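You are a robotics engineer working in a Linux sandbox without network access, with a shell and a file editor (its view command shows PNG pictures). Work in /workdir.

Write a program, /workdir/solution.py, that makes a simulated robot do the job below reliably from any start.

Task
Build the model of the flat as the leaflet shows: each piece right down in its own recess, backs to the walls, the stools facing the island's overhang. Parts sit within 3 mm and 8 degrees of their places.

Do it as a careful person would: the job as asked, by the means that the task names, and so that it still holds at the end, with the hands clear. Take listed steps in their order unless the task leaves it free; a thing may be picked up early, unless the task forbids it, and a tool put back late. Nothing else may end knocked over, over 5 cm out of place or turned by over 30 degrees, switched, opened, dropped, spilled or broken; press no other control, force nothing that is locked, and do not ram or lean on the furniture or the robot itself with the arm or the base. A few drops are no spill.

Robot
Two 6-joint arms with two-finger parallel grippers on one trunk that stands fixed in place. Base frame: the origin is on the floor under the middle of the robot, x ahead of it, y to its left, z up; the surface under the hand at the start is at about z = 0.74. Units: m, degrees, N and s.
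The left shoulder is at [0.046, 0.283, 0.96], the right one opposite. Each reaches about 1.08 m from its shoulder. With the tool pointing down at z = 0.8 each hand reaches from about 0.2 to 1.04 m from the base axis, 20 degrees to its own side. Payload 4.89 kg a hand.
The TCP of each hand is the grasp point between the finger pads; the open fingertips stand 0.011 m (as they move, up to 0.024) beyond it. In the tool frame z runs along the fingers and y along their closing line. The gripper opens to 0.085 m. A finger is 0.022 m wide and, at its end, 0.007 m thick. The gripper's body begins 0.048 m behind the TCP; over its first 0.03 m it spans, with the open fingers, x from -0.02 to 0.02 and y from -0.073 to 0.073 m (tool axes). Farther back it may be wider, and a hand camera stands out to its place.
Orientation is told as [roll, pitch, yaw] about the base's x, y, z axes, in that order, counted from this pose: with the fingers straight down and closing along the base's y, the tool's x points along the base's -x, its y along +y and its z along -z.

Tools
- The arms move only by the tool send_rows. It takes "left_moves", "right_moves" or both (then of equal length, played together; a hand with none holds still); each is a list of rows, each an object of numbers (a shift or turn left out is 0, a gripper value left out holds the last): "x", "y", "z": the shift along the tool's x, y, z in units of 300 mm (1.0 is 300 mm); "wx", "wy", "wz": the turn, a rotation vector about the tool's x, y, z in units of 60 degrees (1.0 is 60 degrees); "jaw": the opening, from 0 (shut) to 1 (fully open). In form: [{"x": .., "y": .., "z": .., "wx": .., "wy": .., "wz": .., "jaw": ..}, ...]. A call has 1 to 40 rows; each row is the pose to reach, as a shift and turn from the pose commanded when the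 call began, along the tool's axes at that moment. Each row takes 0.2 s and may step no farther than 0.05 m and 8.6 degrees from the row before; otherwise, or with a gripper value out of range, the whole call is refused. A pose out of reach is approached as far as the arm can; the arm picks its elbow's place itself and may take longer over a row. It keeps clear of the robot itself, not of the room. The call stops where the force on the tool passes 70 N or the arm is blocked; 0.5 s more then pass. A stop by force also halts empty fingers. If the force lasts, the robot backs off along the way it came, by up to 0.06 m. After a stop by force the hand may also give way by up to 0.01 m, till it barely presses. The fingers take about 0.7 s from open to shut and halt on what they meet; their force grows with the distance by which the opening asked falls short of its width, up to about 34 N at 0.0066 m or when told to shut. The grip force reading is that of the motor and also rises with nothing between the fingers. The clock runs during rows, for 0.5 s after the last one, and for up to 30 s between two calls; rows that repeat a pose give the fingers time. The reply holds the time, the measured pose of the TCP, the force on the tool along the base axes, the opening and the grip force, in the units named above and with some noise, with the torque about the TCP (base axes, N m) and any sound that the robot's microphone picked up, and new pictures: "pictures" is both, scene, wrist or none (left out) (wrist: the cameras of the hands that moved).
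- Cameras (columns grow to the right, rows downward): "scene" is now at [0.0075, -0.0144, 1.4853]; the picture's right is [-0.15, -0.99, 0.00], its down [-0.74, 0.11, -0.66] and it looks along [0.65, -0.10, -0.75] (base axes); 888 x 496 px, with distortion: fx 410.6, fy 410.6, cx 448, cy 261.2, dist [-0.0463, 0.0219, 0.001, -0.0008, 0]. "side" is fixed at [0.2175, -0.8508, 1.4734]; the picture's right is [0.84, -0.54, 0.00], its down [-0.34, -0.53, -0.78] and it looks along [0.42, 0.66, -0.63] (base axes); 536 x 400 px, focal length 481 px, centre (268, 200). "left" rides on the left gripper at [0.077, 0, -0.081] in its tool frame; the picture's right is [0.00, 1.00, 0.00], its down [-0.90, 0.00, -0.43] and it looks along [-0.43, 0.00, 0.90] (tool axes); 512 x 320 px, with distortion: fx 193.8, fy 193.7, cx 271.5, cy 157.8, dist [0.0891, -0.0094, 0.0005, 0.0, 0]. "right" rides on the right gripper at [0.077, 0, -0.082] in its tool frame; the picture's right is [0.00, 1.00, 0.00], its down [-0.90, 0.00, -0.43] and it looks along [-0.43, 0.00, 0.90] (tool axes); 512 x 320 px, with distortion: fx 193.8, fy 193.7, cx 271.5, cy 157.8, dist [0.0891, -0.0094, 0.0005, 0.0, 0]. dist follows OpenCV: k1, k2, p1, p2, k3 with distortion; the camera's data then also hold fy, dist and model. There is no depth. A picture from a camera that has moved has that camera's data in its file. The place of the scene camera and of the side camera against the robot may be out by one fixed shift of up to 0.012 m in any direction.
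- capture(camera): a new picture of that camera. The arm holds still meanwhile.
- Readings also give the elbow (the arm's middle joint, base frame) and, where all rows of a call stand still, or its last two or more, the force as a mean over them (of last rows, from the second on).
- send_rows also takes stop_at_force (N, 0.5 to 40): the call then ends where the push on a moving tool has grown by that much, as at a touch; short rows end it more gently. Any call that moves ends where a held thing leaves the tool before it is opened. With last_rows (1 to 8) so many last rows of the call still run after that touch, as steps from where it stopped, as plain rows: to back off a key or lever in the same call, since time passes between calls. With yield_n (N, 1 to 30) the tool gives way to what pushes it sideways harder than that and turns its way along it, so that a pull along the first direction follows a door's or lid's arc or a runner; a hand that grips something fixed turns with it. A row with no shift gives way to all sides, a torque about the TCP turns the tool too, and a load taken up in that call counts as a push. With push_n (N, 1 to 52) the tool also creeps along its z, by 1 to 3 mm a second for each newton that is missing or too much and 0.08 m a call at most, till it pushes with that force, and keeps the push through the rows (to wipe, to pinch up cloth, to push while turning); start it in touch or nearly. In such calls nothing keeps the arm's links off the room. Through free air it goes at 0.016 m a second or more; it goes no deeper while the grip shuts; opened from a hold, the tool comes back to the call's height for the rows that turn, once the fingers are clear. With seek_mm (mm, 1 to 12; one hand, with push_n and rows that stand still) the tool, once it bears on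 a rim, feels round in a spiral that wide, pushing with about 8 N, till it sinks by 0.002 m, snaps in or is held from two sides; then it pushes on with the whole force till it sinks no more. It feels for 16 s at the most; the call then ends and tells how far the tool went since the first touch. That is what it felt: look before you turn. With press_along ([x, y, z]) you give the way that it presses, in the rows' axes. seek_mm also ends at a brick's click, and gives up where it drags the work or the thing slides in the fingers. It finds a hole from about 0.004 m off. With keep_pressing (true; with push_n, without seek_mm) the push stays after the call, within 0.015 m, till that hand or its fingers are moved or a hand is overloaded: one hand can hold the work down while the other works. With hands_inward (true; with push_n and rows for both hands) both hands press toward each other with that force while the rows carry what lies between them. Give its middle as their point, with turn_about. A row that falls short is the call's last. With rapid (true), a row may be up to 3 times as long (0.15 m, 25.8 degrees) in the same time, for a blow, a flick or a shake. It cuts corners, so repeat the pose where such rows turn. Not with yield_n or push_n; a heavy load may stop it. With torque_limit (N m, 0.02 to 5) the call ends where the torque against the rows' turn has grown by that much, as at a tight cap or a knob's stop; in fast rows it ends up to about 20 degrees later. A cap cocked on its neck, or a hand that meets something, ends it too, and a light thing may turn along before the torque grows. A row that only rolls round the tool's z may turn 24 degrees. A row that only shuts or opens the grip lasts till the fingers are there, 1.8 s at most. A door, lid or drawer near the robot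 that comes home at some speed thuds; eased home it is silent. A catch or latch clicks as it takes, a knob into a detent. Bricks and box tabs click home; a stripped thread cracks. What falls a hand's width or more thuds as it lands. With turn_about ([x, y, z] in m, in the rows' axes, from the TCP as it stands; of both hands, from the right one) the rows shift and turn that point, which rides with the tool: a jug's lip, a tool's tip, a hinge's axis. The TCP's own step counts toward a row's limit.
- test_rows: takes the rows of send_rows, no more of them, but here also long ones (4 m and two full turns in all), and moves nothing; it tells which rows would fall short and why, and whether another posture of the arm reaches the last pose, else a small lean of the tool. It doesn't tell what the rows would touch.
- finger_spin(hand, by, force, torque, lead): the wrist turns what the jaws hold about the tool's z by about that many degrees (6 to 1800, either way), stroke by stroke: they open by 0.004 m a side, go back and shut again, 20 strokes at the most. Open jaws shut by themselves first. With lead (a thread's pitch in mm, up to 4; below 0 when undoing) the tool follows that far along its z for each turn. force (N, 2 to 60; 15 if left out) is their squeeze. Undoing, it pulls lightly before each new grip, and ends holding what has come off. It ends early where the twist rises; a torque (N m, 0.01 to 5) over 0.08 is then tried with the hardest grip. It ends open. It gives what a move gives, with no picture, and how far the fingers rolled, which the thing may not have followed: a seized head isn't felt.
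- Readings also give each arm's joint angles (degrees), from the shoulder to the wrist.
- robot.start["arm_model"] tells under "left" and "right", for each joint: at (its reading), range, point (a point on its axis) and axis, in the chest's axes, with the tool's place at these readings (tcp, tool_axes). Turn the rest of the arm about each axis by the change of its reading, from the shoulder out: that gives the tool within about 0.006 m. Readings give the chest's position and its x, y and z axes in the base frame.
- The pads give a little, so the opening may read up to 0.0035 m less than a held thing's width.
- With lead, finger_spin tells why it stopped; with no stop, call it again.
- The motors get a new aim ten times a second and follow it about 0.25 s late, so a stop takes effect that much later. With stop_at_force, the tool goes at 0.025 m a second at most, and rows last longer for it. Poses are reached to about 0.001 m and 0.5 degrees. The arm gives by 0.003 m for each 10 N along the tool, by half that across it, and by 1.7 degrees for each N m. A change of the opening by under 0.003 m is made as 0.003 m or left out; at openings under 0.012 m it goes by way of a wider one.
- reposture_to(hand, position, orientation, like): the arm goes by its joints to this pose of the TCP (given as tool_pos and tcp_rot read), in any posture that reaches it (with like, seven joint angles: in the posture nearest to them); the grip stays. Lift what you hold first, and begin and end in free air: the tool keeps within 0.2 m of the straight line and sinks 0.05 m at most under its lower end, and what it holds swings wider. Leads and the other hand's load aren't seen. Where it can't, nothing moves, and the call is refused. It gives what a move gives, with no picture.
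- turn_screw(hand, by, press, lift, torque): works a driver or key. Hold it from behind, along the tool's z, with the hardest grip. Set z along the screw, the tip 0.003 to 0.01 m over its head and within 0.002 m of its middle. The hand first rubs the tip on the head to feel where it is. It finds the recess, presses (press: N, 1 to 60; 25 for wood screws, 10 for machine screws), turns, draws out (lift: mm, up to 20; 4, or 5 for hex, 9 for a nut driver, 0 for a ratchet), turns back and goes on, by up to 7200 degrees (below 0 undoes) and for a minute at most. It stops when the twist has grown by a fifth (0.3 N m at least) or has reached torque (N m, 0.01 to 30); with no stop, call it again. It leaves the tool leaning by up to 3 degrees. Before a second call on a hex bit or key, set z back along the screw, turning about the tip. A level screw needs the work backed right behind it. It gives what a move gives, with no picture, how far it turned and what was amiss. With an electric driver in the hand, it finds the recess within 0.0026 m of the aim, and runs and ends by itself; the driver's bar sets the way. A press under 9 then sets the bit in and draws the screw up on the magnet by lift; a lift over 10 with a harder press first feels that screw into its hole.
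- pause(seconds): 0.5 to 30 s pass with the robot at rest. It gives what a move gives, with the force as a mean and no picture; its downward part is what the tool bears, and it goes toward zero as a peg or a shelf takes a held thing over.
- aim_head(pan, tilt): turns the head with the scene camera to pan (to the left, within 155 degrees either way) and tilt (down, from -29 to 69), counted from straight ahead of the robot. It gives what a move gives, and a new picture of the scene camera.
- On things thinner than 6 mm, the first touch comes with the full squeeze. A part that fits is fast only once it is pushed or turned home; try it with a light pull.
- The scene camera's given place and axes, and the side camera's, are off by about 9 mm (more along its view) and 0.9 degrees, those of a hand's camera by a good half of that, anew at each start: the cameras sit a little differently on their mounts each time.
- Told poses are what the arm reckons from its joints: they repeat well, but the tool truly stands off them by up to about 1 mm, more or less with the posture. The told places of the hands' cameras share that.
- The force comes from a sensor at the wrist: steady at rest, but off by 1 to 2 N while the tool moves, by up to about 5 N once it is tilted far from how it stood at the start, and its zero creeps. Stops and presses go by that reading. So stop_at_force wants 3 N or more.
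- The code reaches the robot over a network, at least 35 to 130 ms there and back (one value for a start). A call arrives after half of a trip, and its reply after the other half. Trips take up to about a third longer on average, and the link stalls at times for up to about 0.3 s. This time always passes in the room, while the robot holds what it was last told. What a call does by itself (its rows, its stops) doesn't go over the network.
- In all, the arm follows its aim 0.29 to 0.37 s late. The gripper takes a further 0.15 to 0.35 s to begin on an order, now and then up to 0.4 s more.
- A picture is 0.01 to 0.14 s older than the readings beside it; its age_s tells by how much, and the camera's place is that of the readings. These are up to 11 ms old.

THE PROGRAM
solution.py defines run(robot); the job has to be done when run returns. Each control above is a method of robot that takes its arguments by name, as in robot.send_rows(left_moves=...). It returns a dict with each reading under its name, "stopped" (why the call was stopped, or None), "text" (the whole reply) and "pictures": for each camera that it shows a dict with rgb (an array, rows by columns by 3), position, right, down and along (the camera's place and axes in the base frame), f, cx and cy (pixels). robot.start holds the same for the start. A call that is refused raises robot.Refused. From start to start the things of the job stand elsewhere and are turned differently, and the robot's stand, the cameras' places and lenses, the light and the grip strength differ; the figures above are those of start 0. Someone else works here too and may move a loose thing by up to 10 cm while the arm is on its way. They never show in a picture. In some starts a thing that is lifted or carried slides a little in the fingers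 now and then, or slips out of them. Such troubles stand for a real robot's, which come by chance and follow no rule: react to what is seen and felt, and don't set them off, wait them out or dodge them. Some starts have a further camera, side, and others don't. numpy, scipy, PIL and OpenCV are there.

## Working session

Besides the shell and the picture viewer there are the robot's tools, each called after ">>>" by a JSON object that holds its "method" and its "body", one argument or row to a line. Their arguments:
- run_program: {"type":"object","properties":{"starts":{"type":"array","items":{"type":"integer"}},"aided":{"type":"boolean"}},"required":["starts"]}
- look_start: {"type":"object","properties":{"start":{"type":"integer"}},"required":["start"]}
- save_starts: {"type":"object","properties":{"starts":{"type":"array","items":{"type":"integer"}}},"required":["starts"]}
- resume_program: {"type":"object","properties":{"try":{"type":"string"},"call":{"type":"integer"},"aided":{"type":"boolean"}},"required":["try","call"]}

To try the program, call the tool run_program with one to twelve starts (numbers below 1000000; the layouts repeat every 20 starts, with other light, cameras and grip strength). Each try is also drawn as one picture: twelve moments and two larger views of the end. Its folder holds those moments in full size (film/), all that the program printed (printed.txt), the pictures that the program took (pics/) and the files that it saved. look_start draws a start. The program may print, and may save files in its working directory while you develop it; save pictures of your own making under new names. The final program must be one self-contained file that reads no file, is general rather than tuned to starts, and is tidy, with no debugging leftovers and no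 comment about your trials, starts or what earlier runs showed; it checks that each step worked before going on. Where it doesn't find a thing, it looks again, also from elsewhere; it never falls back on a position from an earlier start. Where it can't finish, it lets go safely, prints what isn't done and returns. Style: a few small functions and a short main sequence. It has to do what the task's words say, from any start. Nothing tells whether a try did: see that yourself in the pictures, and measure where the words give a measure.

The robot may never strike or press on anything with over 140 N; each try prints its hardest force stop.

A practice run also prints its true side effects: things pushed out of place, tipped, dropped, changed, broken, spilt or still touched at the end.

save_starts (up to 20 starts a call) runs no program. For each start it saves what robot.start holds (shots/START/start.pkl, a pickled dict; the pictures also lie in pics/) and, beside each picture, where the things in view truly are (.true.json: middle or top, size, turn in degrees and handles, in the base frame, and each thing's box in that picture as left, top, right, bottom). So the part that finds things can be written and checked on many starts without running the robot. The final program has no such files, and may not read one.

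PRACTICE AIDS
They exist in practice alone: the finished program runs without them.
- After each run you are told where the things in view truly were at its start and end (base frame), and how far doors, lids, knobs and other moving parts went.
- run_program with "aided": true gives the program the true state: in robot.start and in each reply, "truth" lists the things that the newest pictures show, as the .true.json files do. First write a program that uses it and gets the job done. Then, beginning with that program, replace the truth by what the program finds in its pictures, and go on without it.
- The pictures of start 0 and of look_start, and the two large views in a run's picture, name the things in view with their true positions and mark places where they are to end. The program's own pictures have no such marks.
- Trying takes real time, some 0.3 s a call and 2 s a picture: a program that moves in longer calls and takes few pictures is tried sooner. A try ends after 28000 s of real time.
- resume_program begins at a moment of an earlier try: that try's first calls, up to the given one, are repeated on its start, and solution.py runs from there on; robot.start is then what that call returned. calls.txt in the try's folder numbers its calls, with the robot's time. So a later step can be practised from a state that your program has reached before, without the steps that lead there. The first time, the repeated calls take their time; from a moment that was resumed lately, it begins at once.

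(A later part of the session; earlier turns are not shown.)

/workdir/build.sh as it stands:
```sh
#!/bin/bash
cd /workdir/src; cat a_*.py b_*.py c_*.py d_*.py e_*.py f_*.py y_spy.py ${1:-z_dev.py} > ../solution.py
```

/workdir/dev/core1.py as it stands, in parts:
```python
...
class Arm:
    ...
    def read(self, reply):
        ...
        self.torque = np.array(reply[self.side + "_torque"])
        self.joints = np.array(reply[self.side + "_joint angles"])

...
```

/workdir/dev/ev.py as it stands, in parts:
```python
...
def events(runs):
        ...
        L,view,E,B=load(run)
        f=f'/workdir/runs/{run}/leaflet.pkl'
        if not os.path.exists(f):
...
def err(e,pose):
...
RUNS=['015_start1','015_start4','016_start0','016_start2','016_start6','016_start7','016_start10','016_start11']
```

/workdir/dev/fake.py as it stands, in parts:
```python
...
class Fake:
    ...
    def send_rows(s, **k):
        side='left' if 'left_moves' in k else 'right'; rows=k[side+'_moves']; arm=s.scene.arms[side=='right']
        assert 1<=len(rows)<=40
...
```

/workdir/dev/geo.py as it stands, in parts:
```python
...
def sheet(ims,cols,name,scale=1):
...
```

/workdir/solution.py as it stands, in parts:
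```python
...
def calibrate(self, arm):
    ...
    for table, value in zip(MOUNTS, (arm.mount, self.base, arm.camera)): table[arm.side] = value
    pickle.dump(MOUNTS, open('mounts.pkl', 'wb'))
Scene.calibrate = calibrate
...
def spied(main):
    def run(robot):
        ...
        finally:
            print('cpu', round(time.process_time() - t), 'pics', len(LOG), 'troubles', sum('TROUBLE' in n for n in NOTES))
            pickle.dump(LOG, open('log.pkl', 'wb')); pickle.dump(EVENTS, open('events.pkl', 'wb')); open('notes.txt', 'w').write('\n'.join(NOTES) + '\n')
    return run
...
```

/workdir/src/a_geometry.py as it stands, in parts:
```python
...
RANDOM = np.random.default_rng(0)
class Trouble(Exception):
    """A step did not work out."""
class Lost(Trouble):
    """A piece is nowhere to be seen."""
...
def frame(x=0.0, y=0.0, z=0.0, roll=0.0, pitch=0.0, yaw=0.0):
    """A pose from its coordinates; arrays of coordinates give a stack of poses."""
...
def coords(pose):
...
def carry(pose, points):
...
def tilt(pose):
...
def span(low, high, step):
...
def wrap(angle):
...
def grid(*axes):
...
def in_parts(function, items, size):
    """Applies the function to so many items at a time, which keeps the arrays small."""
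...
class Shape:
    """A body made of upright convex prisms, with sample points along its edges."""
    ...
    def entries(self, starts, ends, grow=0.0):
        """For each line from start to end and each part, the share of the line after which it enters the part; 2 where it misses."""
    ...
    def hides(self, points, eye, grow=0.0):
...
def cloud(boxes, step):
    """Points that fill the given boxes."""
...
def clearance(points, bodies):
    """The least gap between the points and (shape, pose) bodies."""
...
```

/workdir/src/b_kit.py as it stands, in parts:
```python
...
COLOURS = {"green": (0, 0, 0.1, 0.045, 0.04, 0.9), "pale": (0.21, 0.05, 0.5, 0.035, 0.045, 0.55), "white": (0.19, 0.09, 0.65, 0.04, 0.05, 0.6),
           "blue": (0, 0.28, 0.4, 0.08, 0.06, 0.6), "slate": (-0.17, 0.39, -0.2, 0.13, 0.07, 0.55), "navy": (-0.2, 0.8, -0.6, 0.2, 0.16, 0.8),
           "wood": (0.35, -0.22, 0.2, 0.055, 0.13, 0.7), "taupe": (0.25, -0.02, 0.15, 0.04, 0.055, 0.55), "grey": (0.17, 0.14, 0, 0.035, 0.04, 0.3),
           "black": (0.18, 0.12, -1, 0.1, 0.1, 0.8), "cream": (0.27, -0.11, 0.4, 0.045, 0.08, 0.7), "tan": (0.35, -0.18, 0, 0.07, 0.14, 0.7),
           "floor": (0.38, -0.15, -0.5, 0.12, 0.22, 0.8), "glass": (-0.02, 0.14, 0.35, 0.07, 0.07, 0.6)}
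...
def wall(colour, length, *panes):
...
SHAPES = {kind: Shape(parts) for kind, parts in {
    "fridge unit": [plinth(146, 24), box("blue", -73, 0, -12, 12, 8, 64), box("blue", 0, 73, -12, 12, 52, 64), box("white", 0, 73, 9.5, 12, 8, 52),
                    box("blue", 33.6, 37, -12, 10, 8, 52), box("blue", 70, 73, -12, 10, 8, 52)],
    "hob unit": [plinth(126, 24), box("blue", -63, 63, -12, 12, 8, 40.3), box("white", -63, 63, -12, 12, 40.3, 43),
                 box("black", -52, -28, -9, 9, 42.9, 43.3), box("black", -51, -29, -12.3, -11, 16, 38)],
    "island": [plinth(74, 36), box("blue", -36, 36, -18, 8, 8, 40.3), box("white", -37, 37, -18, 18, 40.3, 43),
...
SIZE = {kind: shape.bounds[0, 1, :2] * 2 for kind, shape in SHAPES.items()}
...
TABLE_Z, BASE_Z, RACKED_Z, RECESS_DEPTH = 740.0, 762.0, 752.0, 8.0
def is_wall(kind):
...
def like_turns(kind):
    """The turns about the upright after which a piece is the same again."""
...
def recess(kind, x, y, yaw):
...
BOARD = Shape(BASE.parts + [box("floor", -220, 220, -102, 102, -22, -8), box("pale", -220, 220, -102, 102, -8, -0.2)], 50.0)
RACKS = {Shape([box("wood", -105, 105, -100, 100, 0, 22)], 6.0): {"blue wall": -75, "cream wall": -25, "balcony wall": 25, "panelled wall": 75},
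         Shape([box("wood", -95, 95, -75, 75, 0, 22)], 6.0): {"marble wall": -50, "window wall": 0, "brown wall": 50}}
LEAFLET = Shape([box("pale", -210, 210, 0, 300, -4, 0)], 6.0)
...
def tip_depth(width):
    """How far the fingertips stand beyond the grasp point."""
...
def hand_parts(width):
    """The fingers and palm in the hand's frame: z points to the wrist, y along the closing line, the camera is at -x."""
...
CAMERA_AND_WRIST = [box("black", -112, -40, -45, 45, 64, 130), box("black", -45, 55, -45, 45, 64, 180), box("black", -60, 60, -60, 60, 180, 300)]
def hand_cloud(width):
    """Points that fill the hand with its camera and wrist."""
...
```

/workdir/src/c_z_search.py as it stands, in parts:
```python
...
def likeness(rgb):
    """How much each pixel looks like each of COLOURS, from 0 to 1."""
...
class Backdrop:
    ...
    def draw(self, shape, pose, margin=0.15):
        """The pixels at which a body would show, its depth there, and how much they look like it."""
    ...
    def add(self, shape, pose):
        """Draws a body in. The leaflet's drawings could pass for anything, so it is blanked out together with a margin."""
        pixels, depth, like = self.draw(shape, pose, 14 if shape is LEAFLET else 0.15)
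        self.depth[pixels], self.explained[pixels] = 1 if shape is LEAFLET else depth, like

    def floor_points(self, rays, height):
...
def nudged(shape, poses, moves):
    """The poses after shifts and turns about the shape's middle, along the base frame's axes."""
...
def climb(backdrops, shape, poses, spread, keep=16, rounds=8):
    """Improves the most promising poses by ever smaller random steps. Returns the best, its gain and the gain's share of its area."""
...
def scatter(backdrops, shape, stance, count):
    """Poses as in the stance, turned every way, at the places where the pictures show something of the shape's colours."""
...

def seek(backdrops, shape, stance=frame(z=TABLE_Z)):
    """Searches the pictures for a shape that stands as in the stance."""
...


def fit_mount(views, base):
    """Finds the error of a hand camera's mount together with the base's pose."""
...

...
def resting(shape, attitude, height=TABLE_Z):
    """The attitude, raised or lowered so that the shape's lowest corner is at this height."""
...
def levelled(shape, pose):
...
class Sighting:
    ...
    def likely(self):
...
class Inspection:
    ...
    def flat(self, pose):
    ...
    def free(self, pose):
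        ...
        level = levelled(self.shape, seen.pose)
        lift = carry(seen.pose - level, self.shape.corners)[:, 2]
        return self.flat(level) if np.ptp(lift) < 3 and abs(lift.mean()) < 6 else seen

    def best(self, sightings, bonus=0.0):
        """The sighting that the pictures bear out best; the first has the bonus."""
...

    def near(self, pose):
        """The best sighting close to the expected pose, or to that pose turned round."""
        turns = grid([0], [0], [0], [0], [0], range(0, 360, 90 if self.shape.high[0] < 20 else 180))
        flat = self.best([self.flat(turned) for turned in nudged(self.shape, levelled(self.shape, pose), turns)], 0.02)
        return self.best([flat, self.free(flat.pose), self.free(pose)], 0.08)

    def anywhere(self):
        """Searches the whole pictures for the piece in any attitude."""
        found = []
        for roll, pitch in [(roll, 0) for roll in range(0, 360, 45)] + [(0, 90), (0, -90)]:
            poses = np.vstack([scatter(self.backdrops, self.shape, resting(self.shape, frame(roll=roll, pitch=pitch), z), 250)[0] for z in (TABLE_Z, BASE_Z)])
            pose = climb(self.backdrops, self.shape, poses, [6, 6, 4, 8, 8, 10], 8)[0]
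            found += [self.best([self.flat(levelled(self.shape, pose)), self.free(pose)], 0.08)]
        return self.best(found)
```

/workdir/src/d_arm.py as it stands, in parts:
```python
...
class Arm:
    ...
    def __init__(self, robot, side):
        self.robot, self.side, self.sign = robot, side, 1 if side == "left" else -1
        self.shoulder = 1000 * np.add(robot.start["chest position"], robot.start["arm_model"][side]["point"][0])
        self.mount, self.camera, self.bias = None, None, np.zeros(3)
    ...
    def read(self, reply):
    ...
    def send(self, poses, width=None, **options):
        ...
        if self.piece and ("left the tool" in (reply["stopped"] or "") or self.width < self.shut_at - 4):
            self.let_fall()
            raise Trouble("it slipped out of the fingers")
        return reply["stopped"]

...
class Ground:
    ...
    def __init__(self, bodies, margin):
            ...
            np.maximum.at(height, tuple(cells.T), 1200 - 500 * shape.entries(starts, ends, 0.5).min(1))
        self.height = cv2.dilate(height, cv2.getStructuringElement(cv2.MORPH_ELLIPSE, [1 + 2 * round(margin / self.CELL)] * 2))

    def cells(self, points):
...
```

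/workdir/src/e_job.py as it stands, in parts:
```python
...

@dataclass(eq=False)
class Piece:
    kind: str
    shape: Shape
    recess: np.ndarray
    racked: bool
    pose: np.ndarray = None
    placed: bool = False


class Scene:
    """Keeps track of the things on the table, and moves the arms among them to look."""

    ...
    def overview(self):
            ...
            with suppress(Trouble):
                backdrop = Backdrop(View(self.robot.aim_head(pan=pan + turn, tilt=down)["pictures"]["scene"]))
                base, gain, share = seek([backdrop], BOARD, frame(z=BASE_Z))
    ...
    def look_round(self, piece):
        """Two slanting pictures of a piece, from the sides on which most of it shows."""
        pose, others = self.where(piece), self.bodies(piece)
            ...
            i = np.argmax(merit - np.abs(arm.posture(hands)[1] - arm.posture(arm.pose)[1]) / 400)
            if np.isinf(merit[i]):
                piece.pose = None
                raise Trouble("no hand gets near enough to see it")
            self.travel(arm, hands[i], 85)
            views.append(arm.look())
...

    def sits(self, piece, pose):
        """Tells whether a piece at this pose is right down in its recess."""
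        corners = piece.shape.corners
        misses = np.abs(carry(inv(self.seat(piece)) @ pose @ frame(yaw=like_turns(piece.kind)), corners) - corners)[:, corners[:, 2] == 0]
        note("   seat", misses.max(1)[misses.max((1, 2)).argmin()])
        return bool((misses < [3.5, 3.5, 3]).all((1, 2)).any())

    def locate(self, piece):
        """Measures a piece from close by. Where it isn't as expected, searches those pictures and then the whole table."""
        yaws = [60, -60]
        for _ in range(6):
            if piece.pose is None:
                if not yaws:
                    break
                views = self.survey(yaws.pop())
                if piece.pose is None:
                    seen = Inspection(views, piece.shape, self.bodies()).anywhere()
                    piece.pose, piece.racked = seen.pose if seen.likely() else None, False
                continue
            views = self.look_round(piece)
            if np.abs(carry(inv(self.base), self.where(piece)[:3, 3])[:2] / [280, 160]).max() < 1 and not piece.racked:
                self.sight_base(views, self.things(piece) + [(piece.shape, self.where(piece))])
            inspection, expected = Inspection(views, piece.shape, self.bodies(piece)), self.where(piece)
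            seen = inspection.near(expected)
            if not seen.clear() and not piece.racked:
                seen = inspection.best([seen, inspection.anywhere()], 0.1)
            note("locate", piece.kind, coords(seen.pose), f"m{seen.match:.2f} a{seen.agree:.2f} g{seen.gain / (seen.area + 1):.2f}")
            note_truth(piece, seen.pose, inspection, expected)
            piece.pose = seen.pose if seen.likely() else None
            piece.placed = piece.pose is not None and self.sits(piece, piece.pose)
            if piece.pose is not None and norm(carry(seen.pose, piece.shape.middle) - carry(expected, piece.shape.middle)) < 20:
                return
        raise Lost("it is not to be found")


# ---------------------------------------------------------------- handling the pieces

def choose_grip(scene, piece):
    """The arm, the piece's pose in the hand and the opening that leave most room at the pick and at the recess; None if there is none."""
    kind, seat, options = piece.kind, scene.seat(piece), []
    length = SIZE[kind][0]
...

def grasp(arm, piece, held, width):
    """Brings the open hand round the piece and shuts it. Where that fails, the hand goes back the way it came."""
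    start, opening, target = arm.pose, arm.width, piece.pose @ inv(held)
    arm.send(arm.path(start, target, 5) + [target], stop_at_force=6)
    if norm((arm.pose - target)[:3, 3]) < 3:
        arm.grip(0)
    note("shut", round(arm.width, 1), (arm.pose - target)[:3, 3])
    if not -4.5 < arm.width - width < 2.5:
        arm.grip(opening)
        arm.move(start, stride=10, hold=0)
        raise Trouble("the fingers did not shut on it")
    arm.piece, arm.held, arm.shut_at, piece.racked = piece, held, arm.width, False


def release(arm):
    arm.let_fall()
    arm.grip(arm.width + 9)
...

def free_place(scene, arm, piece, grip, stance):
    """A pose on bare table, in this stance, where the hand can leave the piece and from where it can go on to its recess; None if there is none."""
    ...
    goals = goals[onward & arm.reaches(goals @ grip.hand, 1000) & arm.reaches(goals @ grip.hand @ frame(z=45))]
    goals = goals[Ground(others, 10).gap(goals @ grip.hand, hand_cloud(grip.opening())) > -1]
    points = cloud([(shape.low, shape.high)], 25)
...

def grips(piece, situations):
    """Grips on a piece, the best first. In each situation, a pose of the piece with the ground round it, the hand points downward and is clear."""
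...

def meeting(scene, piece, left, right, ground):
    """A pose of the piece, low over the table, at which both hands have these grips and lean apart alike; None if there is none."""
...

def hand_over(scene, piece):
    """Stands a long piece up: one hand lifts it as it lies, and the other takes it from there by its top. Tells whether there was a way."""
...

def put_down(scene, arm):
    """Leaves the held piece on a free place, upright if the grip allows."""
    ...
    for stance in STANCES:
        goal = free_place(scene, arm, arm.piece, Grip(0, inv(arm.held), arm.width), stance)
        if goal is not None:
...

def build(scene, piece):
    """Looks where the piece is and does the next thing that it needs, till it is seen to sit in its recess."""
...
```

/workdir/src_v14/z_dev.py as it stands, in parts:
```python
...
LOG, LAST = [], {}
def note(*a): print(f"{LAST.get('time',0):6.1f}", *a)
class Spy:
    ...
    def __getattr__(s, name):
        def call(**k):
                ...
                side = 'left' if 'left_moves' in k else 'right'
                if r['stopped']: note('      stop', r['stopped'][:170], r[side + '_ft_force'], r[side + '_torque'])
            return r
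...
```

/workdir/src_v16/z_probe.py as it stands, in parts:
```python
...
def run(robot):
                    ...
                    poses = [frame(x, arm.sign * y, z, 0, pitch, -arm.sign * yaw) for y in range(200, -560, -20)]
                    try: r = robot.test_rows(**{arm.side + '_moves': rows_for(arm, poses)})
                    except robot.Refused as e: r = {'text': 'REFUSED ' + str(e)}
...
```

```bash
cd /workdir; python - <<'E'
def sub(path, old, new, count=1):
    s=open(path).read(); assert old in s,(path,old); open(path,'w').write(s.replace(old,new,count))
sub('src/c_z_search.py','''        """Draws a body in. The leaflet's drawings could pass for anything, so it is blanked out together with a margin."""
        pixels, depth, like = self.draw(shape, pose, 14 if shape is LEAFLET else 0.15)
        self.depth[pixels], self.explained[pixels] = 1 if shape is LEAFLET else depth, like
''','''        """Draws a body in. The leaflet with its drawings explains any colour."""
        pixels, depth, like = self.draw(shape, pose, 2 if shape is LEAFLET else 0.15)
        self.depth[pixels], self.explained[pixels] = depth, 0.85 * self.likeness[pixels].max(1) if shape is LEAFLET else like
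''')
sub('src/c_z_search.py','''        return self.best([flat, self.free(flat.pose), self.free(pose)], 0.08)
''','''        return self.best([flat, self.free(flat.pose), self.free(pose), *self.leaning(pose)], 0.08)
''')
sub('src/c_z_search.py','''    def best(self, sightings, bonus=0.0):''','''    def leaning(self, pose):
        """For a wall, sightings of it tipped about its foot."""
        rolls = (-19, -12, -6, 6, 12, 19) if self.shape.high[1] < 5 else ()
        return [self.judge(pose @ frame(z=9, roll=roll) @ frame(z=-9), [2, 1.5, 1, 3, 1, 1.5], (4, 2.5, 1.5, 1.25)) for roll in rolls]

    def best(self, sightings, bonus=0.0):''')
sub('src/c_z_search.py','''        lift = carry(seen.pose - level, self.shape.corners)[:, 2]
        return self.flat(level) if np.ptp(lift) < 3 and abs(lift.mean()) < 6 else seen
''','''        shift = carry(seen.pose - level, self.shape.corners)
        return self.flat(level) if np.ptp(shift, axis=0).max() < 3.5 and abs(shift[:, 2].mean()) < 6 else seen
''')
E
./build.sh; export OMP_NUM_THREADS=1 OPENBLAS_NUM_THREADS=1; timeout 550 dev/go <<'E'
from ev import *
import resource
want={'016_start6':(167,169,311,341,389,437,445),'016_start11':(222,)}; ims=[]
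for e,view in events(want):
    if e['pics'][1] not in want[e['run']]: continue
    sh=SHAPES[e['kind']]; V=[view(i) for i in e['pics']]; t0=time.time(); I=Inspection(V,sh,e['others'])
    a=I.near(e['expected']); b=I.anywhere(); s=I.best([a,b],0.1)
    print(e['run'],e['pics'][1],e['kind'],e['truth'].get('tilt'),*[f'{err(e,x.pose)[0].round()} t{tilt(x.pose):.0f} g{x.gain/(x.area+1):.2f} m{x.match:.2f} a{x.agree:.2f}|' for x in(a,b)],round(time.time()-t0,1))
    for v in V: ims.append(crop(v,np.array(e['truth']['centre'])*1000,[(sh,a.pose,e['others'],(255,0,0)),(sh,b.pose,e['others'],(0,0,255))],(50,65),3))
geo.sheet(ims,4,'a'); print(resource.getrusage(0).ru_maxrss//1024)
E
```

```text
016_start6 167 marble wall 75 [-25.  -1.  18.] t18 g0.20 m0.78 a0.64| [-1. -0. -0.] t74 g0.48 m0.94 a0.89| 3.1
016_start6 169 marble wall 75 [-21.   0.  -7.] t73 g0.35 m0.82 a0.81| [-1. -0. -1.] t74 g0.42 m0.93 a0.98| 2.9
016_start6 311 blue wall 87 [-35.  -1.  21.] t0 g-0.06 m0.31 a0.29| [-10.  -7.  -7.] t110 g0.47 m0.60 a0.38| 2.7
016_start6 341 blue wall 87 [-7. -3. -5.] t90 g0.41 m0.60 a0.31| [-7. -3. -5.] t90 g0.42 m0.60 a0.34| 2.9
016_start6 389 balcony wall 68 [ 1. -7.  8.] t5 g0.41 m0.74 a0.50| [ 0. -2.  1.] t67 g0.56 m0.89 a0.97| 3.3
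016_start6 437 cream wall 8 [ 6. -2.  0.] t0 g0.68 m0.85 a0.64| [-2. -0.  1.] t12 g0.75 m0.90 a0.84| 3.3
016_start6 445 cream wall 0 [-3. -2. -2.] t0 g0.68 m0.86 a0.88| [-2. -2.  2.] t3 g0.69 m0.90 a0.85| 3.1
016_start11 222 cream wall 19 [-0. -2. -0.] t18 g0.48 m0.79 a0.87| [ 2. -2. -1.] t157 g0.49 m0.83 a0.81| 3.5
480
```

View /workdir/view/a.png

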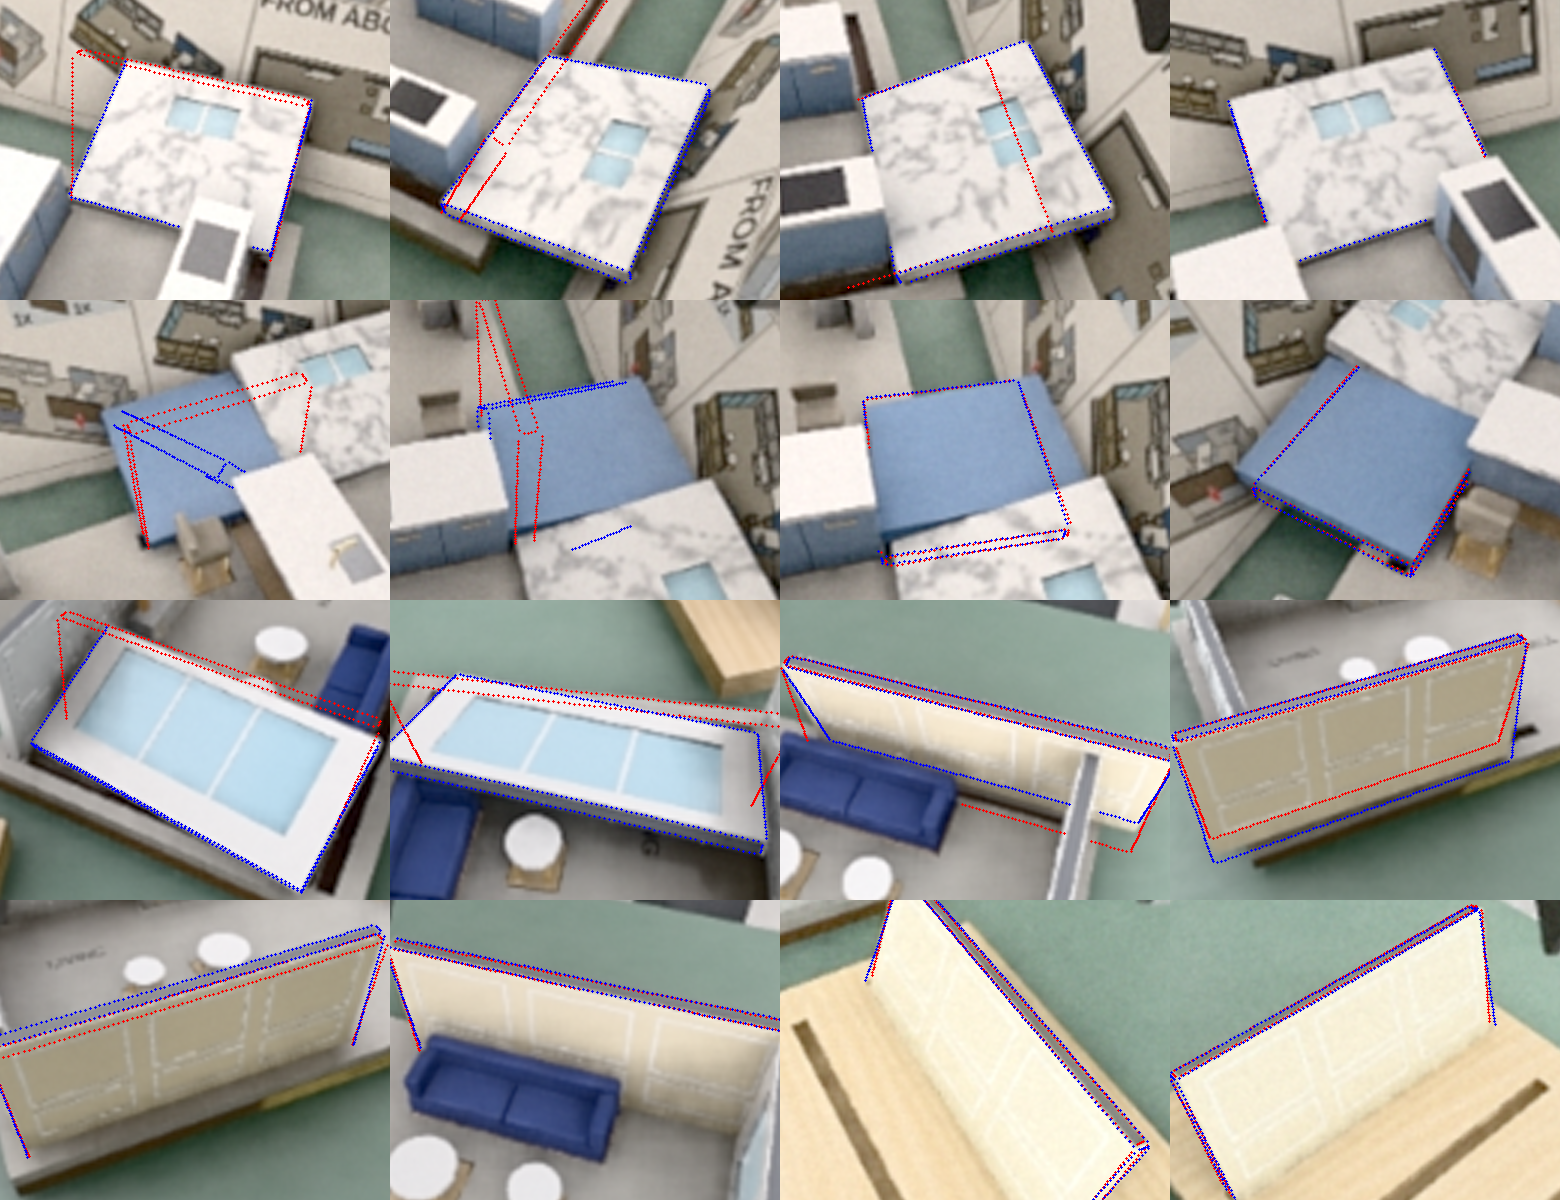

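```bash
cd /workdir; export OMP_NUM_THREADS=1 OPENBLAS_NUM_THREADS=1; timeout 550 dev/go <<'E'
from ev import *
import collections
S=collections.defaultdict(list)
for e,view in events(RUNS):
    if not is_wall(e['kind']): continue
    if 'truth' in e:
        d,dt=err(e,e['pose'])
        if norm(d)>3.5 or dt>4: continue
    elif e['kind']!='brown wall' or len(S[('brown wall',False)])>60: continue
    sh=SHAPES[e['kind']]
    for i in e['pics']:
        v=view(i); 
        red, green, blue = np.moveaxis(np.log(cv2.GaussianBlur(v.rgb, (0, 0), 0.6) + 8), 2, 0)
        tone = np.dstack([red - green, blue - green, (red + green + blue) / 3])
        table = (tone[..., 0] < -0.04) & (tone[..., 1] < 0.02) & (tone[..., 0] + tone[..., 1] < -0.18)
        tone=tone-np.median(tone[table],0)
        eye=(inv(e['pose'])@v.pose)[:3,3]
        if abs(eye[1])<40: continue
        P=grid(np.linspace(sh.low[0]+5,sh.high[0]-5,12),[4.2*np.sign(eye[1])],np.linspace(14,45 if 'balc' not in e['kind'] else 17,5)); W=carry(e['pose'],P); ok=v.shows(W,e['others'])
        if ok.sum()<15: continue
        uv=v.pixels(carry(inv(v.pose),W[ok])).round().astype(int)
        S[(e['kind'],bool(tilt(e['pose'])>45))].append(np.median(tone[uv[:,1],uv[:,0]],0))
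np.set_printoptions(precision=2)
for k in sorted(S):
    a=np.array(S[k]); print(k,len(a),*np.percentile(a,[3,25,50,75,97],axis=0).T)
E
```

```text
('balcony wall', False) 60 [0.17 0.18 0.19 0.2  0.24] [-0.03  0.07  0.09  0.1   0.11] [-0.72 -0.32  0.34  0.42  0.46]
('balcony wall', True) 12 [0.17 0.17 0.18 0.2  0.21] [0.09 0.1  0.11 0.12 0.13] [0.56 0.6  0.69 0.72 0.83]
('blue wall', False) 47 [-0.46 -0.35 -0.2  -0.11  0.01] [0.34 0.38 0.4  0.44 0.51] [-0.92 -0.76 -0.55 -0.36  0.07]
('blue wall', True) 21 [-0.13 -0.08 -0.07 -0.03 -0.02] [0.34 0.34 0.37 0.39 0.4 ] [-0.1   0.17  0.21  0.25  0.33]
('brown wall', False) 61 [0.26 0.29 0.37 0.39 0.39] [-0.22 -0.2  -0.1  -0.08 -0.02] [-0.61 -0.38 -0.01  0.08  0.24]
('cream wall', False) 35 [0.22 0.23 0.24 0.25 0.31] [-0.23 -0.12 -0.07 -0.05 -0.02] [-0.21 -0.14  0.05  0.22  0.46]
('marble wall', False) 32 [0.17 0.19 0.2  0.23 0.27] [0.01 0.07 0.09 0.1  0.13] [-0.25 -0.09 -0.    0.12  0.55]
('marble wall', True) 4 [0.19 0.2  0.2  0.2  0.2 ] [0.11 0.11 0.11 0.11 0.12] [0.61 0.62 0.69 0.75 0.76]
('panelled wall', False) 40 [0.15 0.17 0.18 0.19 0.2 ] [0.04 0.06 0.08 0.09 0.11] [-0.27 -0.06  0.16  0.54  0.64]
('panelled wall', True) 16 [0.16 0.18 0.19 0.2  0.21] [0.09 0.1  0.1  0.11 0.12] [0.57 0.66 0.75 0.8  0.83]
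('window wall', False) 45 [0.13 0.16 0.17 0.23 0.29] [-0.01  0.08  0.09  0.12  0.13] [-0.38 -0.28 -0.21  0.13  0.35]
('window wall', True) 14 [0.18 0.18 0.19 0.19 0.2 ] [0.13 0.13 0.13 0.14 0.14] [0.42 0.46 0.48 0.5  0.55]
```

```bash
cd /workdir; cat > dev/sub.py <<'E'
def sub(path, old, new, count=1):
    path='/workdir/src/'+path; s=open(path).read(); assert old in s,(path,old); open(path,'w').write(s.replace(old,new,count))
def between(path, a, b, new):
    path='/workdir/src/'+path; s=open(path).read(); i=s.index(a); j=s.index(b,i+1) if b else len(s); open(path,'w').write(s[:i]+new+s[j:])
E
python - <<'E'
import sys; sys.path.insert(0,'dev')
from sub import *
sub('b_kit.py','"slate": (-0.17, 0.39, -0.2, 0.13, 0.07, 0.55)','"slate": (-0.15, 0.39, 0.1, 0.15, 0.07, 0.75)')
sub('b_kit.py','"cream": (0.27, -0.11, 0.4, 0.045, 0.08, 0.7), "tan": (0.35, -0.18, 0, 0.07, 0.14, 0.7)','"cream": (0.26, -0.1, 0.4, 0.045, 0.08, 0.7), "tan": (0.34, -0.14, 0.1, 0.07, 0.12, 0.7)')
sub('d_arm.py','''        self.height = cv2.dilate(height, cv2.getStructuringElement(cv2.MORPH_ELLIPSE, [1 + 2 * round(margin / self.CELL)] * 2))
''','''        brush = cv2.getStructuringElement(cv2.MORPH_ELLIPSE, [1 + 2 * round(abs(margin) / self.CELL)] * 2)
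        self.height = cv2.dilate(height, brush) if margin > 0 else cv2.erode(height, brush)
''')
sub('d_arm.py','''            self.let_fall()
            raise Trouble("it slipped out of the fingers")''','''            self.let_fall()
            self.grip(self.shut_at + 12)
            raise Trouble("it slipped out of the fingers")''')
between('c_z_search.py','def seek(','def fit_mount','''def turned(shape, pose, step):
    """The pose turned about the upright through the shape's middle, in steps all the way round."""
    return nudged(shape, pose, grid([0], [0], [0], [0], [0], range(0, 360, step)))


def seek(backdrops, shape, stance=frame(z=TABLE_Z)):
    """Searches the pictures for a shape that stands as in the stance."""
    poses, step = scatter(backdrops, shape, stance, 700)
    pose = climb(backdrops, shape, poses, [step, step, 0, 0, 0, 10])[0]
    return climb(backdrops, shape, turned(shape, pose, 90), [step / 2, step / 2, 0, 0, 0, 5], 4)


''')
between('c_z_search.py','    def near(self',None,'''    def near(self, pose):
        """The best sighting close to the expected pose, or to that pose turned round."""
        flat = self.best([self.flat(guess) for guess in turned(self.shape, levelled(self.shape, pose), 90 if self.shape.high[0] < 20 else 180)], 0.02)
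        return self.best([flat, self.free(flat.pose), self.free(pose), *self.leaning(pose)], 0.08)

    def anywhere(self):
        """Searches the whole pictures for the piece in any attitude."""
        found = []
        for roll, pitch in [(roll, 0) for roll in range(0, 360, 45)] + [(0, 90), (0, -90)]:
            poses = np.vstack([scatter(self.backdrops, self.shape, resting(self.shape, frame(roll=roll, pitch=pitch), z), 250)[0] for z in (TABLE_Z, BASE_Z)])
            pose = climb(self.backdrops, self.shape, poses, [6, 6, 4, 8, 8, 10], 8)[0]
            found += [self.best([self.flat(levelled(self.shape, pose)), self.free(pose)], 0.08)]
        first = self.best(found)
        return self.best([first, *map(self.free, flipped(self.shape, first.pose)), *self.leaning(first.pose)], 0.02)

''')
sub('c_z_search.py','''def seek(''','''def flipped(shape, pose):
    """The poses in which the shape fills about the same space another way round."""
    size, turns = shape.high - shape.low, frame(0, 0, 0, *Rotation.create_group("O").as_euler("xyz", degrees=True).T)
    alike = np.abs(np.abs(turns[:, :3, :3]) @ size - size).max(1) < 17
    return pose @ frame(*shape.middle) @ turns[alike] @ frame(*-shape.middle)


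def seek(''')

between('e_job.py','@dataclass(eq=False)','class Scene','''@dataclass(eq=False)
class Piece:
    kind: str
    shape: Shape
    recess: np.ndarray
    racked: bool
    pose: np.ndarray = None
    placed: bool = False
    tries: int = 0


''')
sub('e_job.py','''        """Two slanting pictures of a piece, from the sides on which most of it shows."""''','''        """Two slanting pictures of a piece, from the sides on which most of it shows; none if it is out of reach."""''')
sub('e_job.py','''            if np.isinf(merit[i]):
                piece.pose = None
                raise Trouble("no hand gets near enough to see it")
''','''            if np.isinf(merit[i]):
                break
''')
between('e_job.py','    def sits(self','# ---------------------------------------------------------------- handling','''    def sits(self, piece, pose):
        """Tells whether a piece at this pose is right down in its recess, and a wall upright, too."""
        corners = piece.shape.corners
        misses = np.abs(carry(inv(self.seat(piece)) @ pose @ frame(yaw=like_turns(piece.kind)), corners) - corners)
        note("   seat", misses.max(1)[misses.max((1, 2)).argmin()])
        limits = np.where(corners[:, 2:] == 0, [3.5, 3.5, 3], 5 if is_wall(piece.kind) else 8)
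        return bool((misses < limits).all((1, 2)).any())

    def walls_near(self, piece, pose):
        """The other walls on the base that a piece at this pose, or the hand on it, may have brushed."""
        points = carry(pose, cloud([(piece.shape.low, piece.shape.high)], 20))
        return [wall for wall in self.pieces if wall.placed and is_wall(wall.kind) and wall is not piece and clearance(points, [(wall.shape, self.seat(wall))]) < 25]

    def inspect(self, piece):
        """Measures a piece from close by. Tells whether it is about where it was expected."""
        views = self.look_round(piece)
        if not views:
            piece.pose = None
            return False
        if np.abs(carry(inv(self.base), self.where(piece)[:3, 3])[:2] / [280, 160]).max() < 1 and not piece.racked:
            self.sight_base(views, self.things(piece) + [(piece.shape, self.where(piece))])
        inspection, expected = Inspection(views, piece.shape, self.bodies(piece)), self.where(piece)

        def shift():
            return norm(carry(seen.pose - expected, piece.shape.middle))

        seen = inspection.near(expected)
        if not (seen.clear() and shift() < 8 and tilt(seen.pose) < 3):
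            seen = inspection.best([seen, inspection.anywhere()], 0.15 if piece.racked else 0.04)
        note("locate", piece.kind, coords(seen.pose), f"m{seen.match:.2f} a{seen.agree:.2f} g{seen.gain / (seen.area + 1):.2f}")
        note_truth(piece, seen.pose, inspection, expected)
        piece.pose = seen.pose if seen.likely() else None
        piece.placed = seen.likely() and self.sits(piece, seen.pose)
        return seen.likely() and shift() < 20

    def locate(self, piece):
        """Finds a piece and measures it. Where it isn't as expected, looks again, and then searches the whole table."""
        yaws = [60, -60]
        for _ in range(7):
            if piece.pose is not None:
                if self.inspect(piece):
                    return
            elif yaws:
                views = self.survey(yaws.pop())
                if piece.pose is None:
                    seen = Inspection(views, piece.shape, self.bodies()).anywhere()
                    piece.pose, piece.racked = seen.pose if seen.likely() else None, False
        raise Lost("it is not to be found")


''')
between('e_job.py','def grasp(','def release','''def grasp(arm, piece, held, width):
    """Brings the open hand round the piece and shuts it. Where that fails, the hand goes back the way it came."""
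    start, opening, target = arm.pose, arm.width, piece.pose @ inv(held)
    arm.send(arm.path(start, target, 5) + [target], stop_at_force=6)
    reached = arm.pose
    if norm((reached - target)[:3, 3]) < 8:
        arm.grip(width - 10)
    note("shut", round(arm.width, 1), (reached - target)[:3, 3])
    if not -4.5 < arm.width - width < 2.5:
        arm.grip(opening)
        arm.move(start, stride=10, hold=0)
        raise Trouble("the fingers did not shut on it")
    arm.piece, arm.held, arm.shut_at, piece.racked = piece, inv(reached) @ piece.pose, arm.width, False


''')
between('e_job.py','@dataclass\nclass Grip','def free_place','''@dataclass
class Grip:
    merit: float
    hand: np.ndarray
    width: float
    opening: float


''')
sub('e_job.py','hand_cloud(grip.opening())','hand_cloud(grip.opening)')
between('e_job.py','def grips(','def meeting','''def grips(shape, situations, play=12):
    """Grips on a shape, the best first. In each situation, a pose of the shape with the ground round it, the hand points downward and is clear."""
    poses, count, found = np.array([pose for pose, _ in situations]), 12000, []
    for axis in np.flatnonzero(shape.high - shape.low < 81):
        width, tips = (shape.high - shape.low)[axis], RANDOM.uniform(shape.low - 3, shape.high + 3, (count, 3))
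        tips[:, axis], opening = shape.middle[axis], min(85, width + play)
        across = (frame(yaw=90), frame(), frame(roll=90))[axis] @ frame(pitch=RANDOM.uniform(0, 360, count), yaw=RANDOM.choice([0, 180], count))
        hands = frame(*tips.T) @ across @ frame(z=tip_depth(width))
        hands = hands[tilt(poses[:, None] @ hands).max(0) < 70]
        pads = carry(hands, grid([1.3 - width / 2, width / 2 - 1.3], span(-10, 10, 2.5), span(1, 25, 2.5) - tip_depth(width))[:, [1, 0, 2]])
        touch = np.any([((pads >= low) & (pads <= high)).all(2) for low, high in shape.bounds], axis=0)
        area = 6.25 * np.logical_and(*np.split(touch, 2, axis=1)).sum(1)
        merit = np.log(np.clip(area, 1, 250)) - np.square(tilt(poses[:, None] @ hands) / 50).sum(0) - norm(hands[:, :3, 3] - shape.middle, axis=1) / 150
        best, wide = np.flatnonzero(area > 25), hand_cloud(opening)
        points = np.vstack([hand_cloud(width + 3), wide, *(wide[::3] + [0, 0, back] for back in (20, 45, 80, 120))])
        for some in (points[::9], points):
            for pose, ground in situations:
                best = best[ground.gap(pose @ hands[best], some) > 1]
            best = best[np.argsort(-merit[best])[:1500]]
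        best = best[in_parts(lambda part: shape.gap(carry(part, points)).min(1), hands[best], 100) > 1]
        found += [Grip(merit[i], hands[i], width, opening) for i in best]
    return sorted(found, key=lambda grip: -grip.merit)


def take(scene, arm, piece, grip):
    """Takes a piece in any attitude, coming in along the fingers."""
    scene.travel(arm, piece.pose @ grip.hand @ frame(z=120), grip.opening, hold=0)
    arm.move(piece.pose @ grip.hand @ frame(z=120), stride=15, hold=0)
    arm.move(piece.pose @ grip.hand @ frame(z=45), stride=5, hold=1, stop_at_force=8)
    grasp(arm, piece, inv(grip.hand), grip.width)


def turn_over(scene, piece, stance, ground, play):
    """Moves a piece to a free place and leaves it in this stance. Tells whether one hand could do that."""
    found = grips(piece.shape, [(piece.pose, ground), (resting(piece.shape, stance), Ground([], 0))], play)
    options = [(grip, arm) for grip in found[:600] for arm in scene.arms if arm.reaches(piece.pose @ grip.hand @ frame(z=[0, 120]), 950).all()]
    for grip, arm in sorted(options, key=lambda option: 0.3 * option[1].parked - option[0].merit)[:12]:
        goal = free_place(scene, arm, piece, grip, stance)
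        if goal is not None:
            note("turn", piece.kind, arm.side, round(grip.merit, 2), "hand", coords(piece.pose @ grip.hand), "to", coords(goal @ grip.hand), grip.width, play)
            scene.use(arm)
            take(scene, arm, piece, grip)
            set_down(scene, arm, goal)
            return True
    return False


''')
between('e_job.py','def hand_over(','def put_down','''def hand_over(scene, piece, ground, play):
    """Stands a long piece up: one hand lifts it as it lies, and the other takes it from there by its top. Tells whether there was a way."""
    firsts = grips(piece.shape, [(piece.pose, ground)], play)
    firsts = [grip for grip in firsts if grip.merit > 3.5 and any(arm.reaches(piece.pose @ grip.hand @ frame(z=[0, 120]), 950).all() for arm in scene.arms)]
    seconds = [grip for grip in grips(piece.shape, [(frame(z=TABLE_Z), Ground([], 0))], 30) if grip.merit > 3.5]
    firsts, seconds = firsts[::1 + len(firsts) // 150], seconds[::1 + len(seconds) // 150]
    pairs = [(a, b, np.degrees(np.arccos(np.clip(a.hand[:3, 2] @ b.hand[:3, 2], -1, 1)))) for a in firsts for b in seconds]
    pairs = sorted((pair for pair in pairs if 60 < pair[2] < 115), key=lambda pair: (pair[2] / 80) ** 2 - pair[0].merit - pair[1].merit)
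    bodies = {grip.width: Shape(hand_parts(min(85, grip.width + 12)) + hand_parts(grip.width) + CAMERA_AND_WRIST, 99) for grip in firsts}
    clouds = {grip.width: np.vstack([hand_cloud(grip.opening), hand_cloud(grip.width)]) for grip in seconds}
    around = Ground(scene.bodies(piece), 20)
    for a, b, _ in pairs[:6000]:
        local, points = inv(a.hand) @ b.hand, clouds[b.width]
        if bodies[a.width].hides(carry(local, points), carry(local, points + [0, 0, 60]), 10).any():
            continue
        for giver, taker in (scene.arms, scene.arms[::-1]):
            pose = meeting(scene, piece, *(a, b)[::giver.sign], around) if giver.reaches(piece.pose @ a.hand @ frame(z=[0, 120]), 950).all() else None
            if pose is None:
                continue
            note("hand over", giver.side, round(a.merit, 1), round(b.merit, 1), a.width, coords(piece.pose @ a.hand), coords(pose @ a.hand), coords(pose @ b.hand))
            scene.use(giver)
            take(scene, giver, piece, a)
            giver.rise(16, 6)
            scene.travel(giver, pose @ inv(giver.held), hold=0)
            giver.move(pose @ inv(giver.held), stride=8, hold=2)
            piece.pose = giver.pose @ giver.held
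            take(scene, taker, piece, b)
            release(giver)
            giver.back_off(60)
            put_down(scene, taker)
            return True
    return False


def drag(scene, piece):
    """Presses the shut fingers on a piece and draws it some way to where it has more room."""
    shape, others = piece.shape, scene.bodies(piece)
    ground, points = Ground(others, 0), cloud([(shape.low, shape.high)], 8)
    middle = carry(piece.pose, shape.middle)
    spots = middle + np.insert(RANDOM.normal(size=(40, 2)) * np.linspace(0, 22, 40)[:, None], 2, 150, 1)
    spots[:, 2] -= 300 * shape.entries(carry(inv(piece.pose), spots), carry(inv(piece.pose), spots - [0, 0, 300])).min(1)
    options = []
    for heading in span(0, 350, 10):
        shifts = frame(yaw=heading) @ frame(x=span(0, 200, 5)) @ frame(yaw=-heading)
        gaps = ground.gap(shifts @ piece.pose, points)
        clear = (gaps > min(gaps[0], 0) - 3) & (inside(scene.rim, carry(shifts, middle)) > 70)
        shifts = shifts[:np.argmin(np.r_[clear, False])]
        if len(shifts) > 3:
            room = [min(30, clearance(carry(shift @ piece.pose, points[::3]), others)) - i / 5 for i, shift in enumerate(shifts)]
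            options.append((max(room) + len(shifts) / 10 + RANDOM.normal(0, 2), shifts[:np.clip(np.argmax(room) + 1, 4, 17)]))
    around, hand = Ground(others, 3), hand_cloud(0)
    for _, shifts in sorted(options, key=lambda option: -option[0]):
        for spot, arm in product(spots[spots[:, 2] > TABLE_Z], sorted(scene.arms, key=lambda arm: arm.parked)):
            hands = shifts[:, None] @ frame(*spot[:2], spot[2] + tip_depth(0), 0, 0, span(0, 330, 30))
            free = arm.reaches(hands).all(0) & (around.gap(hands, hand) > -1).all(0)
            if free.any():
                hands = hands[:, np.argmin(np.abs(arm.posture(hands[0])[1]) + 999 * ~free)]
                note("drag", piece.kind, arm.side, coords(hands[0]), (hands[-1] - hands[0])[:2, 3])
                scene.use(arm)
                scene.travel(arm, frame(z=50) @ hands[0], 0, hold=0)
                arm.move(frame(z=20) @ hands[0], stride=10, hold=0, stop_at_force=6)
                arm.send([frame(z=z) @ hands[0] for z in span(-10, 18, 2)[::-1]], stop_at_force=4)
                arm.send([shift @ arm.pose for shift in np.repeat(shifts, 2, 0)], push_n=5)
                arm.rise(40)
                piece.pose, piece.racked = shifts[-1] @ piece.pose, False
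                return
    raise Trouble("no grip on it is free")


def set_right(scene, piece):
    """Stands up a piece that lies, leans or is out of reach; failing that, turns it part way, or at least moves it clear of the rest."""
    stances = STANCES[1:3] if is_wall(piece.kind) else [STANCES[i] for i in (4, 5, 1, 2)]
    for margin, play in ((2, 12), (0, 6), (-3, 5)):
        ground = Ground(scene.bodies(piece), margin)
        if turn_over(scene, piece, STANCES[0], ground, play) or play == 12 and SIZE[piece.kind][0] > 60 and hand_over(scene, piece, ground, play):
            return
        if any(turn_over(scene, piece, stance, ground, play) for stance in stances):
            return
    drag(scene, piece)


''')
sub('e_job.py','Grip(0, inv(arm.held), arm.width)','Grip(0, inv(arm.held), arm.width, min(85, arm.width + 12))')
between('e_job.py','def build(',None,'''def advance(scene, piece, failures):
    """Does the next thing that a piece needs. After several failures in a row it tries another way."""
    upright = tilt(piece.pose) < 8
    grip = choose_grip(scene, piece) if upright and failures % 3 < 2 else None
    if grip:
        place(scene, piece, *grip)
    elif failures % 3 < 2 or tilt(piece.pose) < 40:
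        set_right(scene, piece)
    else:
        drag(scene, piece)


def build(scene, piece):
    """Looks at a piece and works on it till it is seen to sit in its recess. Walls that it may have brushed are seen to again."""
    brushed, failures, handled = set(), 0, False
    while piece.tries < 18:
        piece.tries += 1
        try:
            scene.locate(piece)
            close = scene.walls_near(piece, piece.pose)
            brushed.update(close + scene.walls_near(piece, scene.seat(piece)) if handled else ())
            while brushed and (piece.placed or not close):
                build(scene, brushed.pop())
            if piece.placed:
                return
            handled = True
            advance(scene, piece, failures)
            failures = 0
        except Trouble as trouble:
            note(f"TROUBLE {piece.kind}: {trouble}")
            free_hands(scene)
            failures += 1
            if isinstance(trouble, Lost):
                break
    piece.placed = False
''')
E
cat > src/y_spy.py <<'E'

import pickle, time, traceback, warnings, resource
warnings.simplefilter('ignore')
np.set_printoptions(suppress=True, linewidth=220, precision=1)
TRUTHS, LAST, NOTES, EVENTS, FILES = [], {}, [], [], {}
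def write(line):
    NOTES.append(line)
    if FILES: FILES['notes'].write(line + '\n'); FILES['notes'].flush()
def note(*a): write(f"{LAST.get('time',0):6.1f} " + ' '.join(map(str, a)))
_calibrate, MOUNTS = Scene.calibrate, ({}, {}, {})
def calibrate(self, arm):
    _calibrate(self, arm)
    for table, value in zip(MOUNTS, (arm.mount, self.base, arm.camera)): table[arm.side] = value
    pickle.dump(MOUNTS, open('mounts.pkl', 'wb')); pickle.dump(self.leaflet, open('leaflet.pkl', 'wb'))
Scene.calibrate = calibrate
def true_kind(name): return name.replace('model ', '').replace(' model', '')
def note_truth(piece, pose, inspection, expected):
    names = {id(s): k for k, s in [*SHAPES.items(), ('board', BOARD), ('leaflet', LEAFLET), *zip(('rack0', 'rack1'), RACKS)]}
    EVENTS.append(dict(kind=piece.kind, pose=pose, expected=expected, placed=piece.placed, pics=[len(TRUTHS) - 2, len(TRUTHS) - 1], others=[(names[id(s)], p) for s, p in inspection.others]))
    T = [t for e in TRUTHS[-2:] for t in e or [] if true_kind(t['name']) == piece.kind]
    if T:
        c = carry(pose, piece.shape.middle); t = min(T, key=lambda t: norm(np.array(t['centre']) * 1000 - c)); EVENTS[-1]['truth'] = t
        note('   truth', c - np.array(t['centre']) * 1000, 'yaw', round(wrap(coords(pose)[5] - t['yaw'])), 'tilt', round(tilt(pose)), t.get('tilt', 0))
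    if FILES: pickle.dump(EVENTS, open('events.pkl', 'wb'))
_follow = Arm.follow
def follow(self, poses, width=None, **options):
    try: _follow(self, poses, width, **options)
    except Trouble as t:
        if 'short' in str(t): note('      short: at', coords(self.pose), 'end', coords(poses[-1]), LAST[self.side + '_joint angles'], LAST['text'][:120].replace('\n', ' '))
        raise
Arm.follow = follow
class Spy:
    def __init__(s, robot): s.r = robot; s.start = robot.start; s.Refused = robot.Refused; LAST.update(robot.start)
    def __getattr__(s, name):
        def call(**k):
            r = getattr(s.r, name)(**k)
            if name in ('capture', 'aim_head'):
                cam = k.get('camera', 'scene'); TRUTHS.append(r.get('truth'))
                pickle.dump(dict(cam=cam, pic=r['pictures'][cam], truth=r.get('truth'), state={q: v for q, v in LAST.items() if q not in ('pictures', 'truth', 'arm_model', 'text')}), FILES['log']); FILES['log'].flush()
                write(f'        pic {len(TRUTHS) - 1}')
            if name not in ('capture', 'test_rows'):
                LAST.update(r)
                side = 'left' if 'left_moves' in k else 'right'
                if r['stopped']: note('      stop', r['stopped'][:170], r[side + '_ft_force'])
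            return r
        return call
def spied(main):
    def run(robot):
        t = time.process_time(); FILES.update(notes=open('notes.txt', 'w'), log=open('log.pks', 'wb'))
        try: main(Spy(robot))
        except Exception:
            write(traceback.format_exc()); print(traceback.format_exc()[-700:])
        finally:
            print('cpu', round(time.process_time() - t), 'MB', resource.getrusage(0).ru_maxrss // 1024, 'troubles', sum('TROUBLE' in n for n in NOTES))
    return run
E
python - <<'E'
s=open('/workdir/dev/ld.py').read()
s=s.replace("L=pickle.load(open(d+'log.pkl','rb')); E=","L=pickle.load(open(d+'log.pkl','rb')) if os.path.exists(d+'log.pkl') else stream(d+'log.pks'); E=")
s=s.replace("def load(run):","""def stream(path):
    f=open(path,'rb'); out=[]
    while True:
        try: out.append(pickle.load(f))
        except Exception: return out
def load(run):""")
open('/workdir/dev/ld.py','w').write(s)
E
./build.sh; python -c "import solution"; df -h /workdir | tail -1; du -sh runs
```

```text
/dev/vda        252G  4.2G   77G   6% /
2.6G	runs
```

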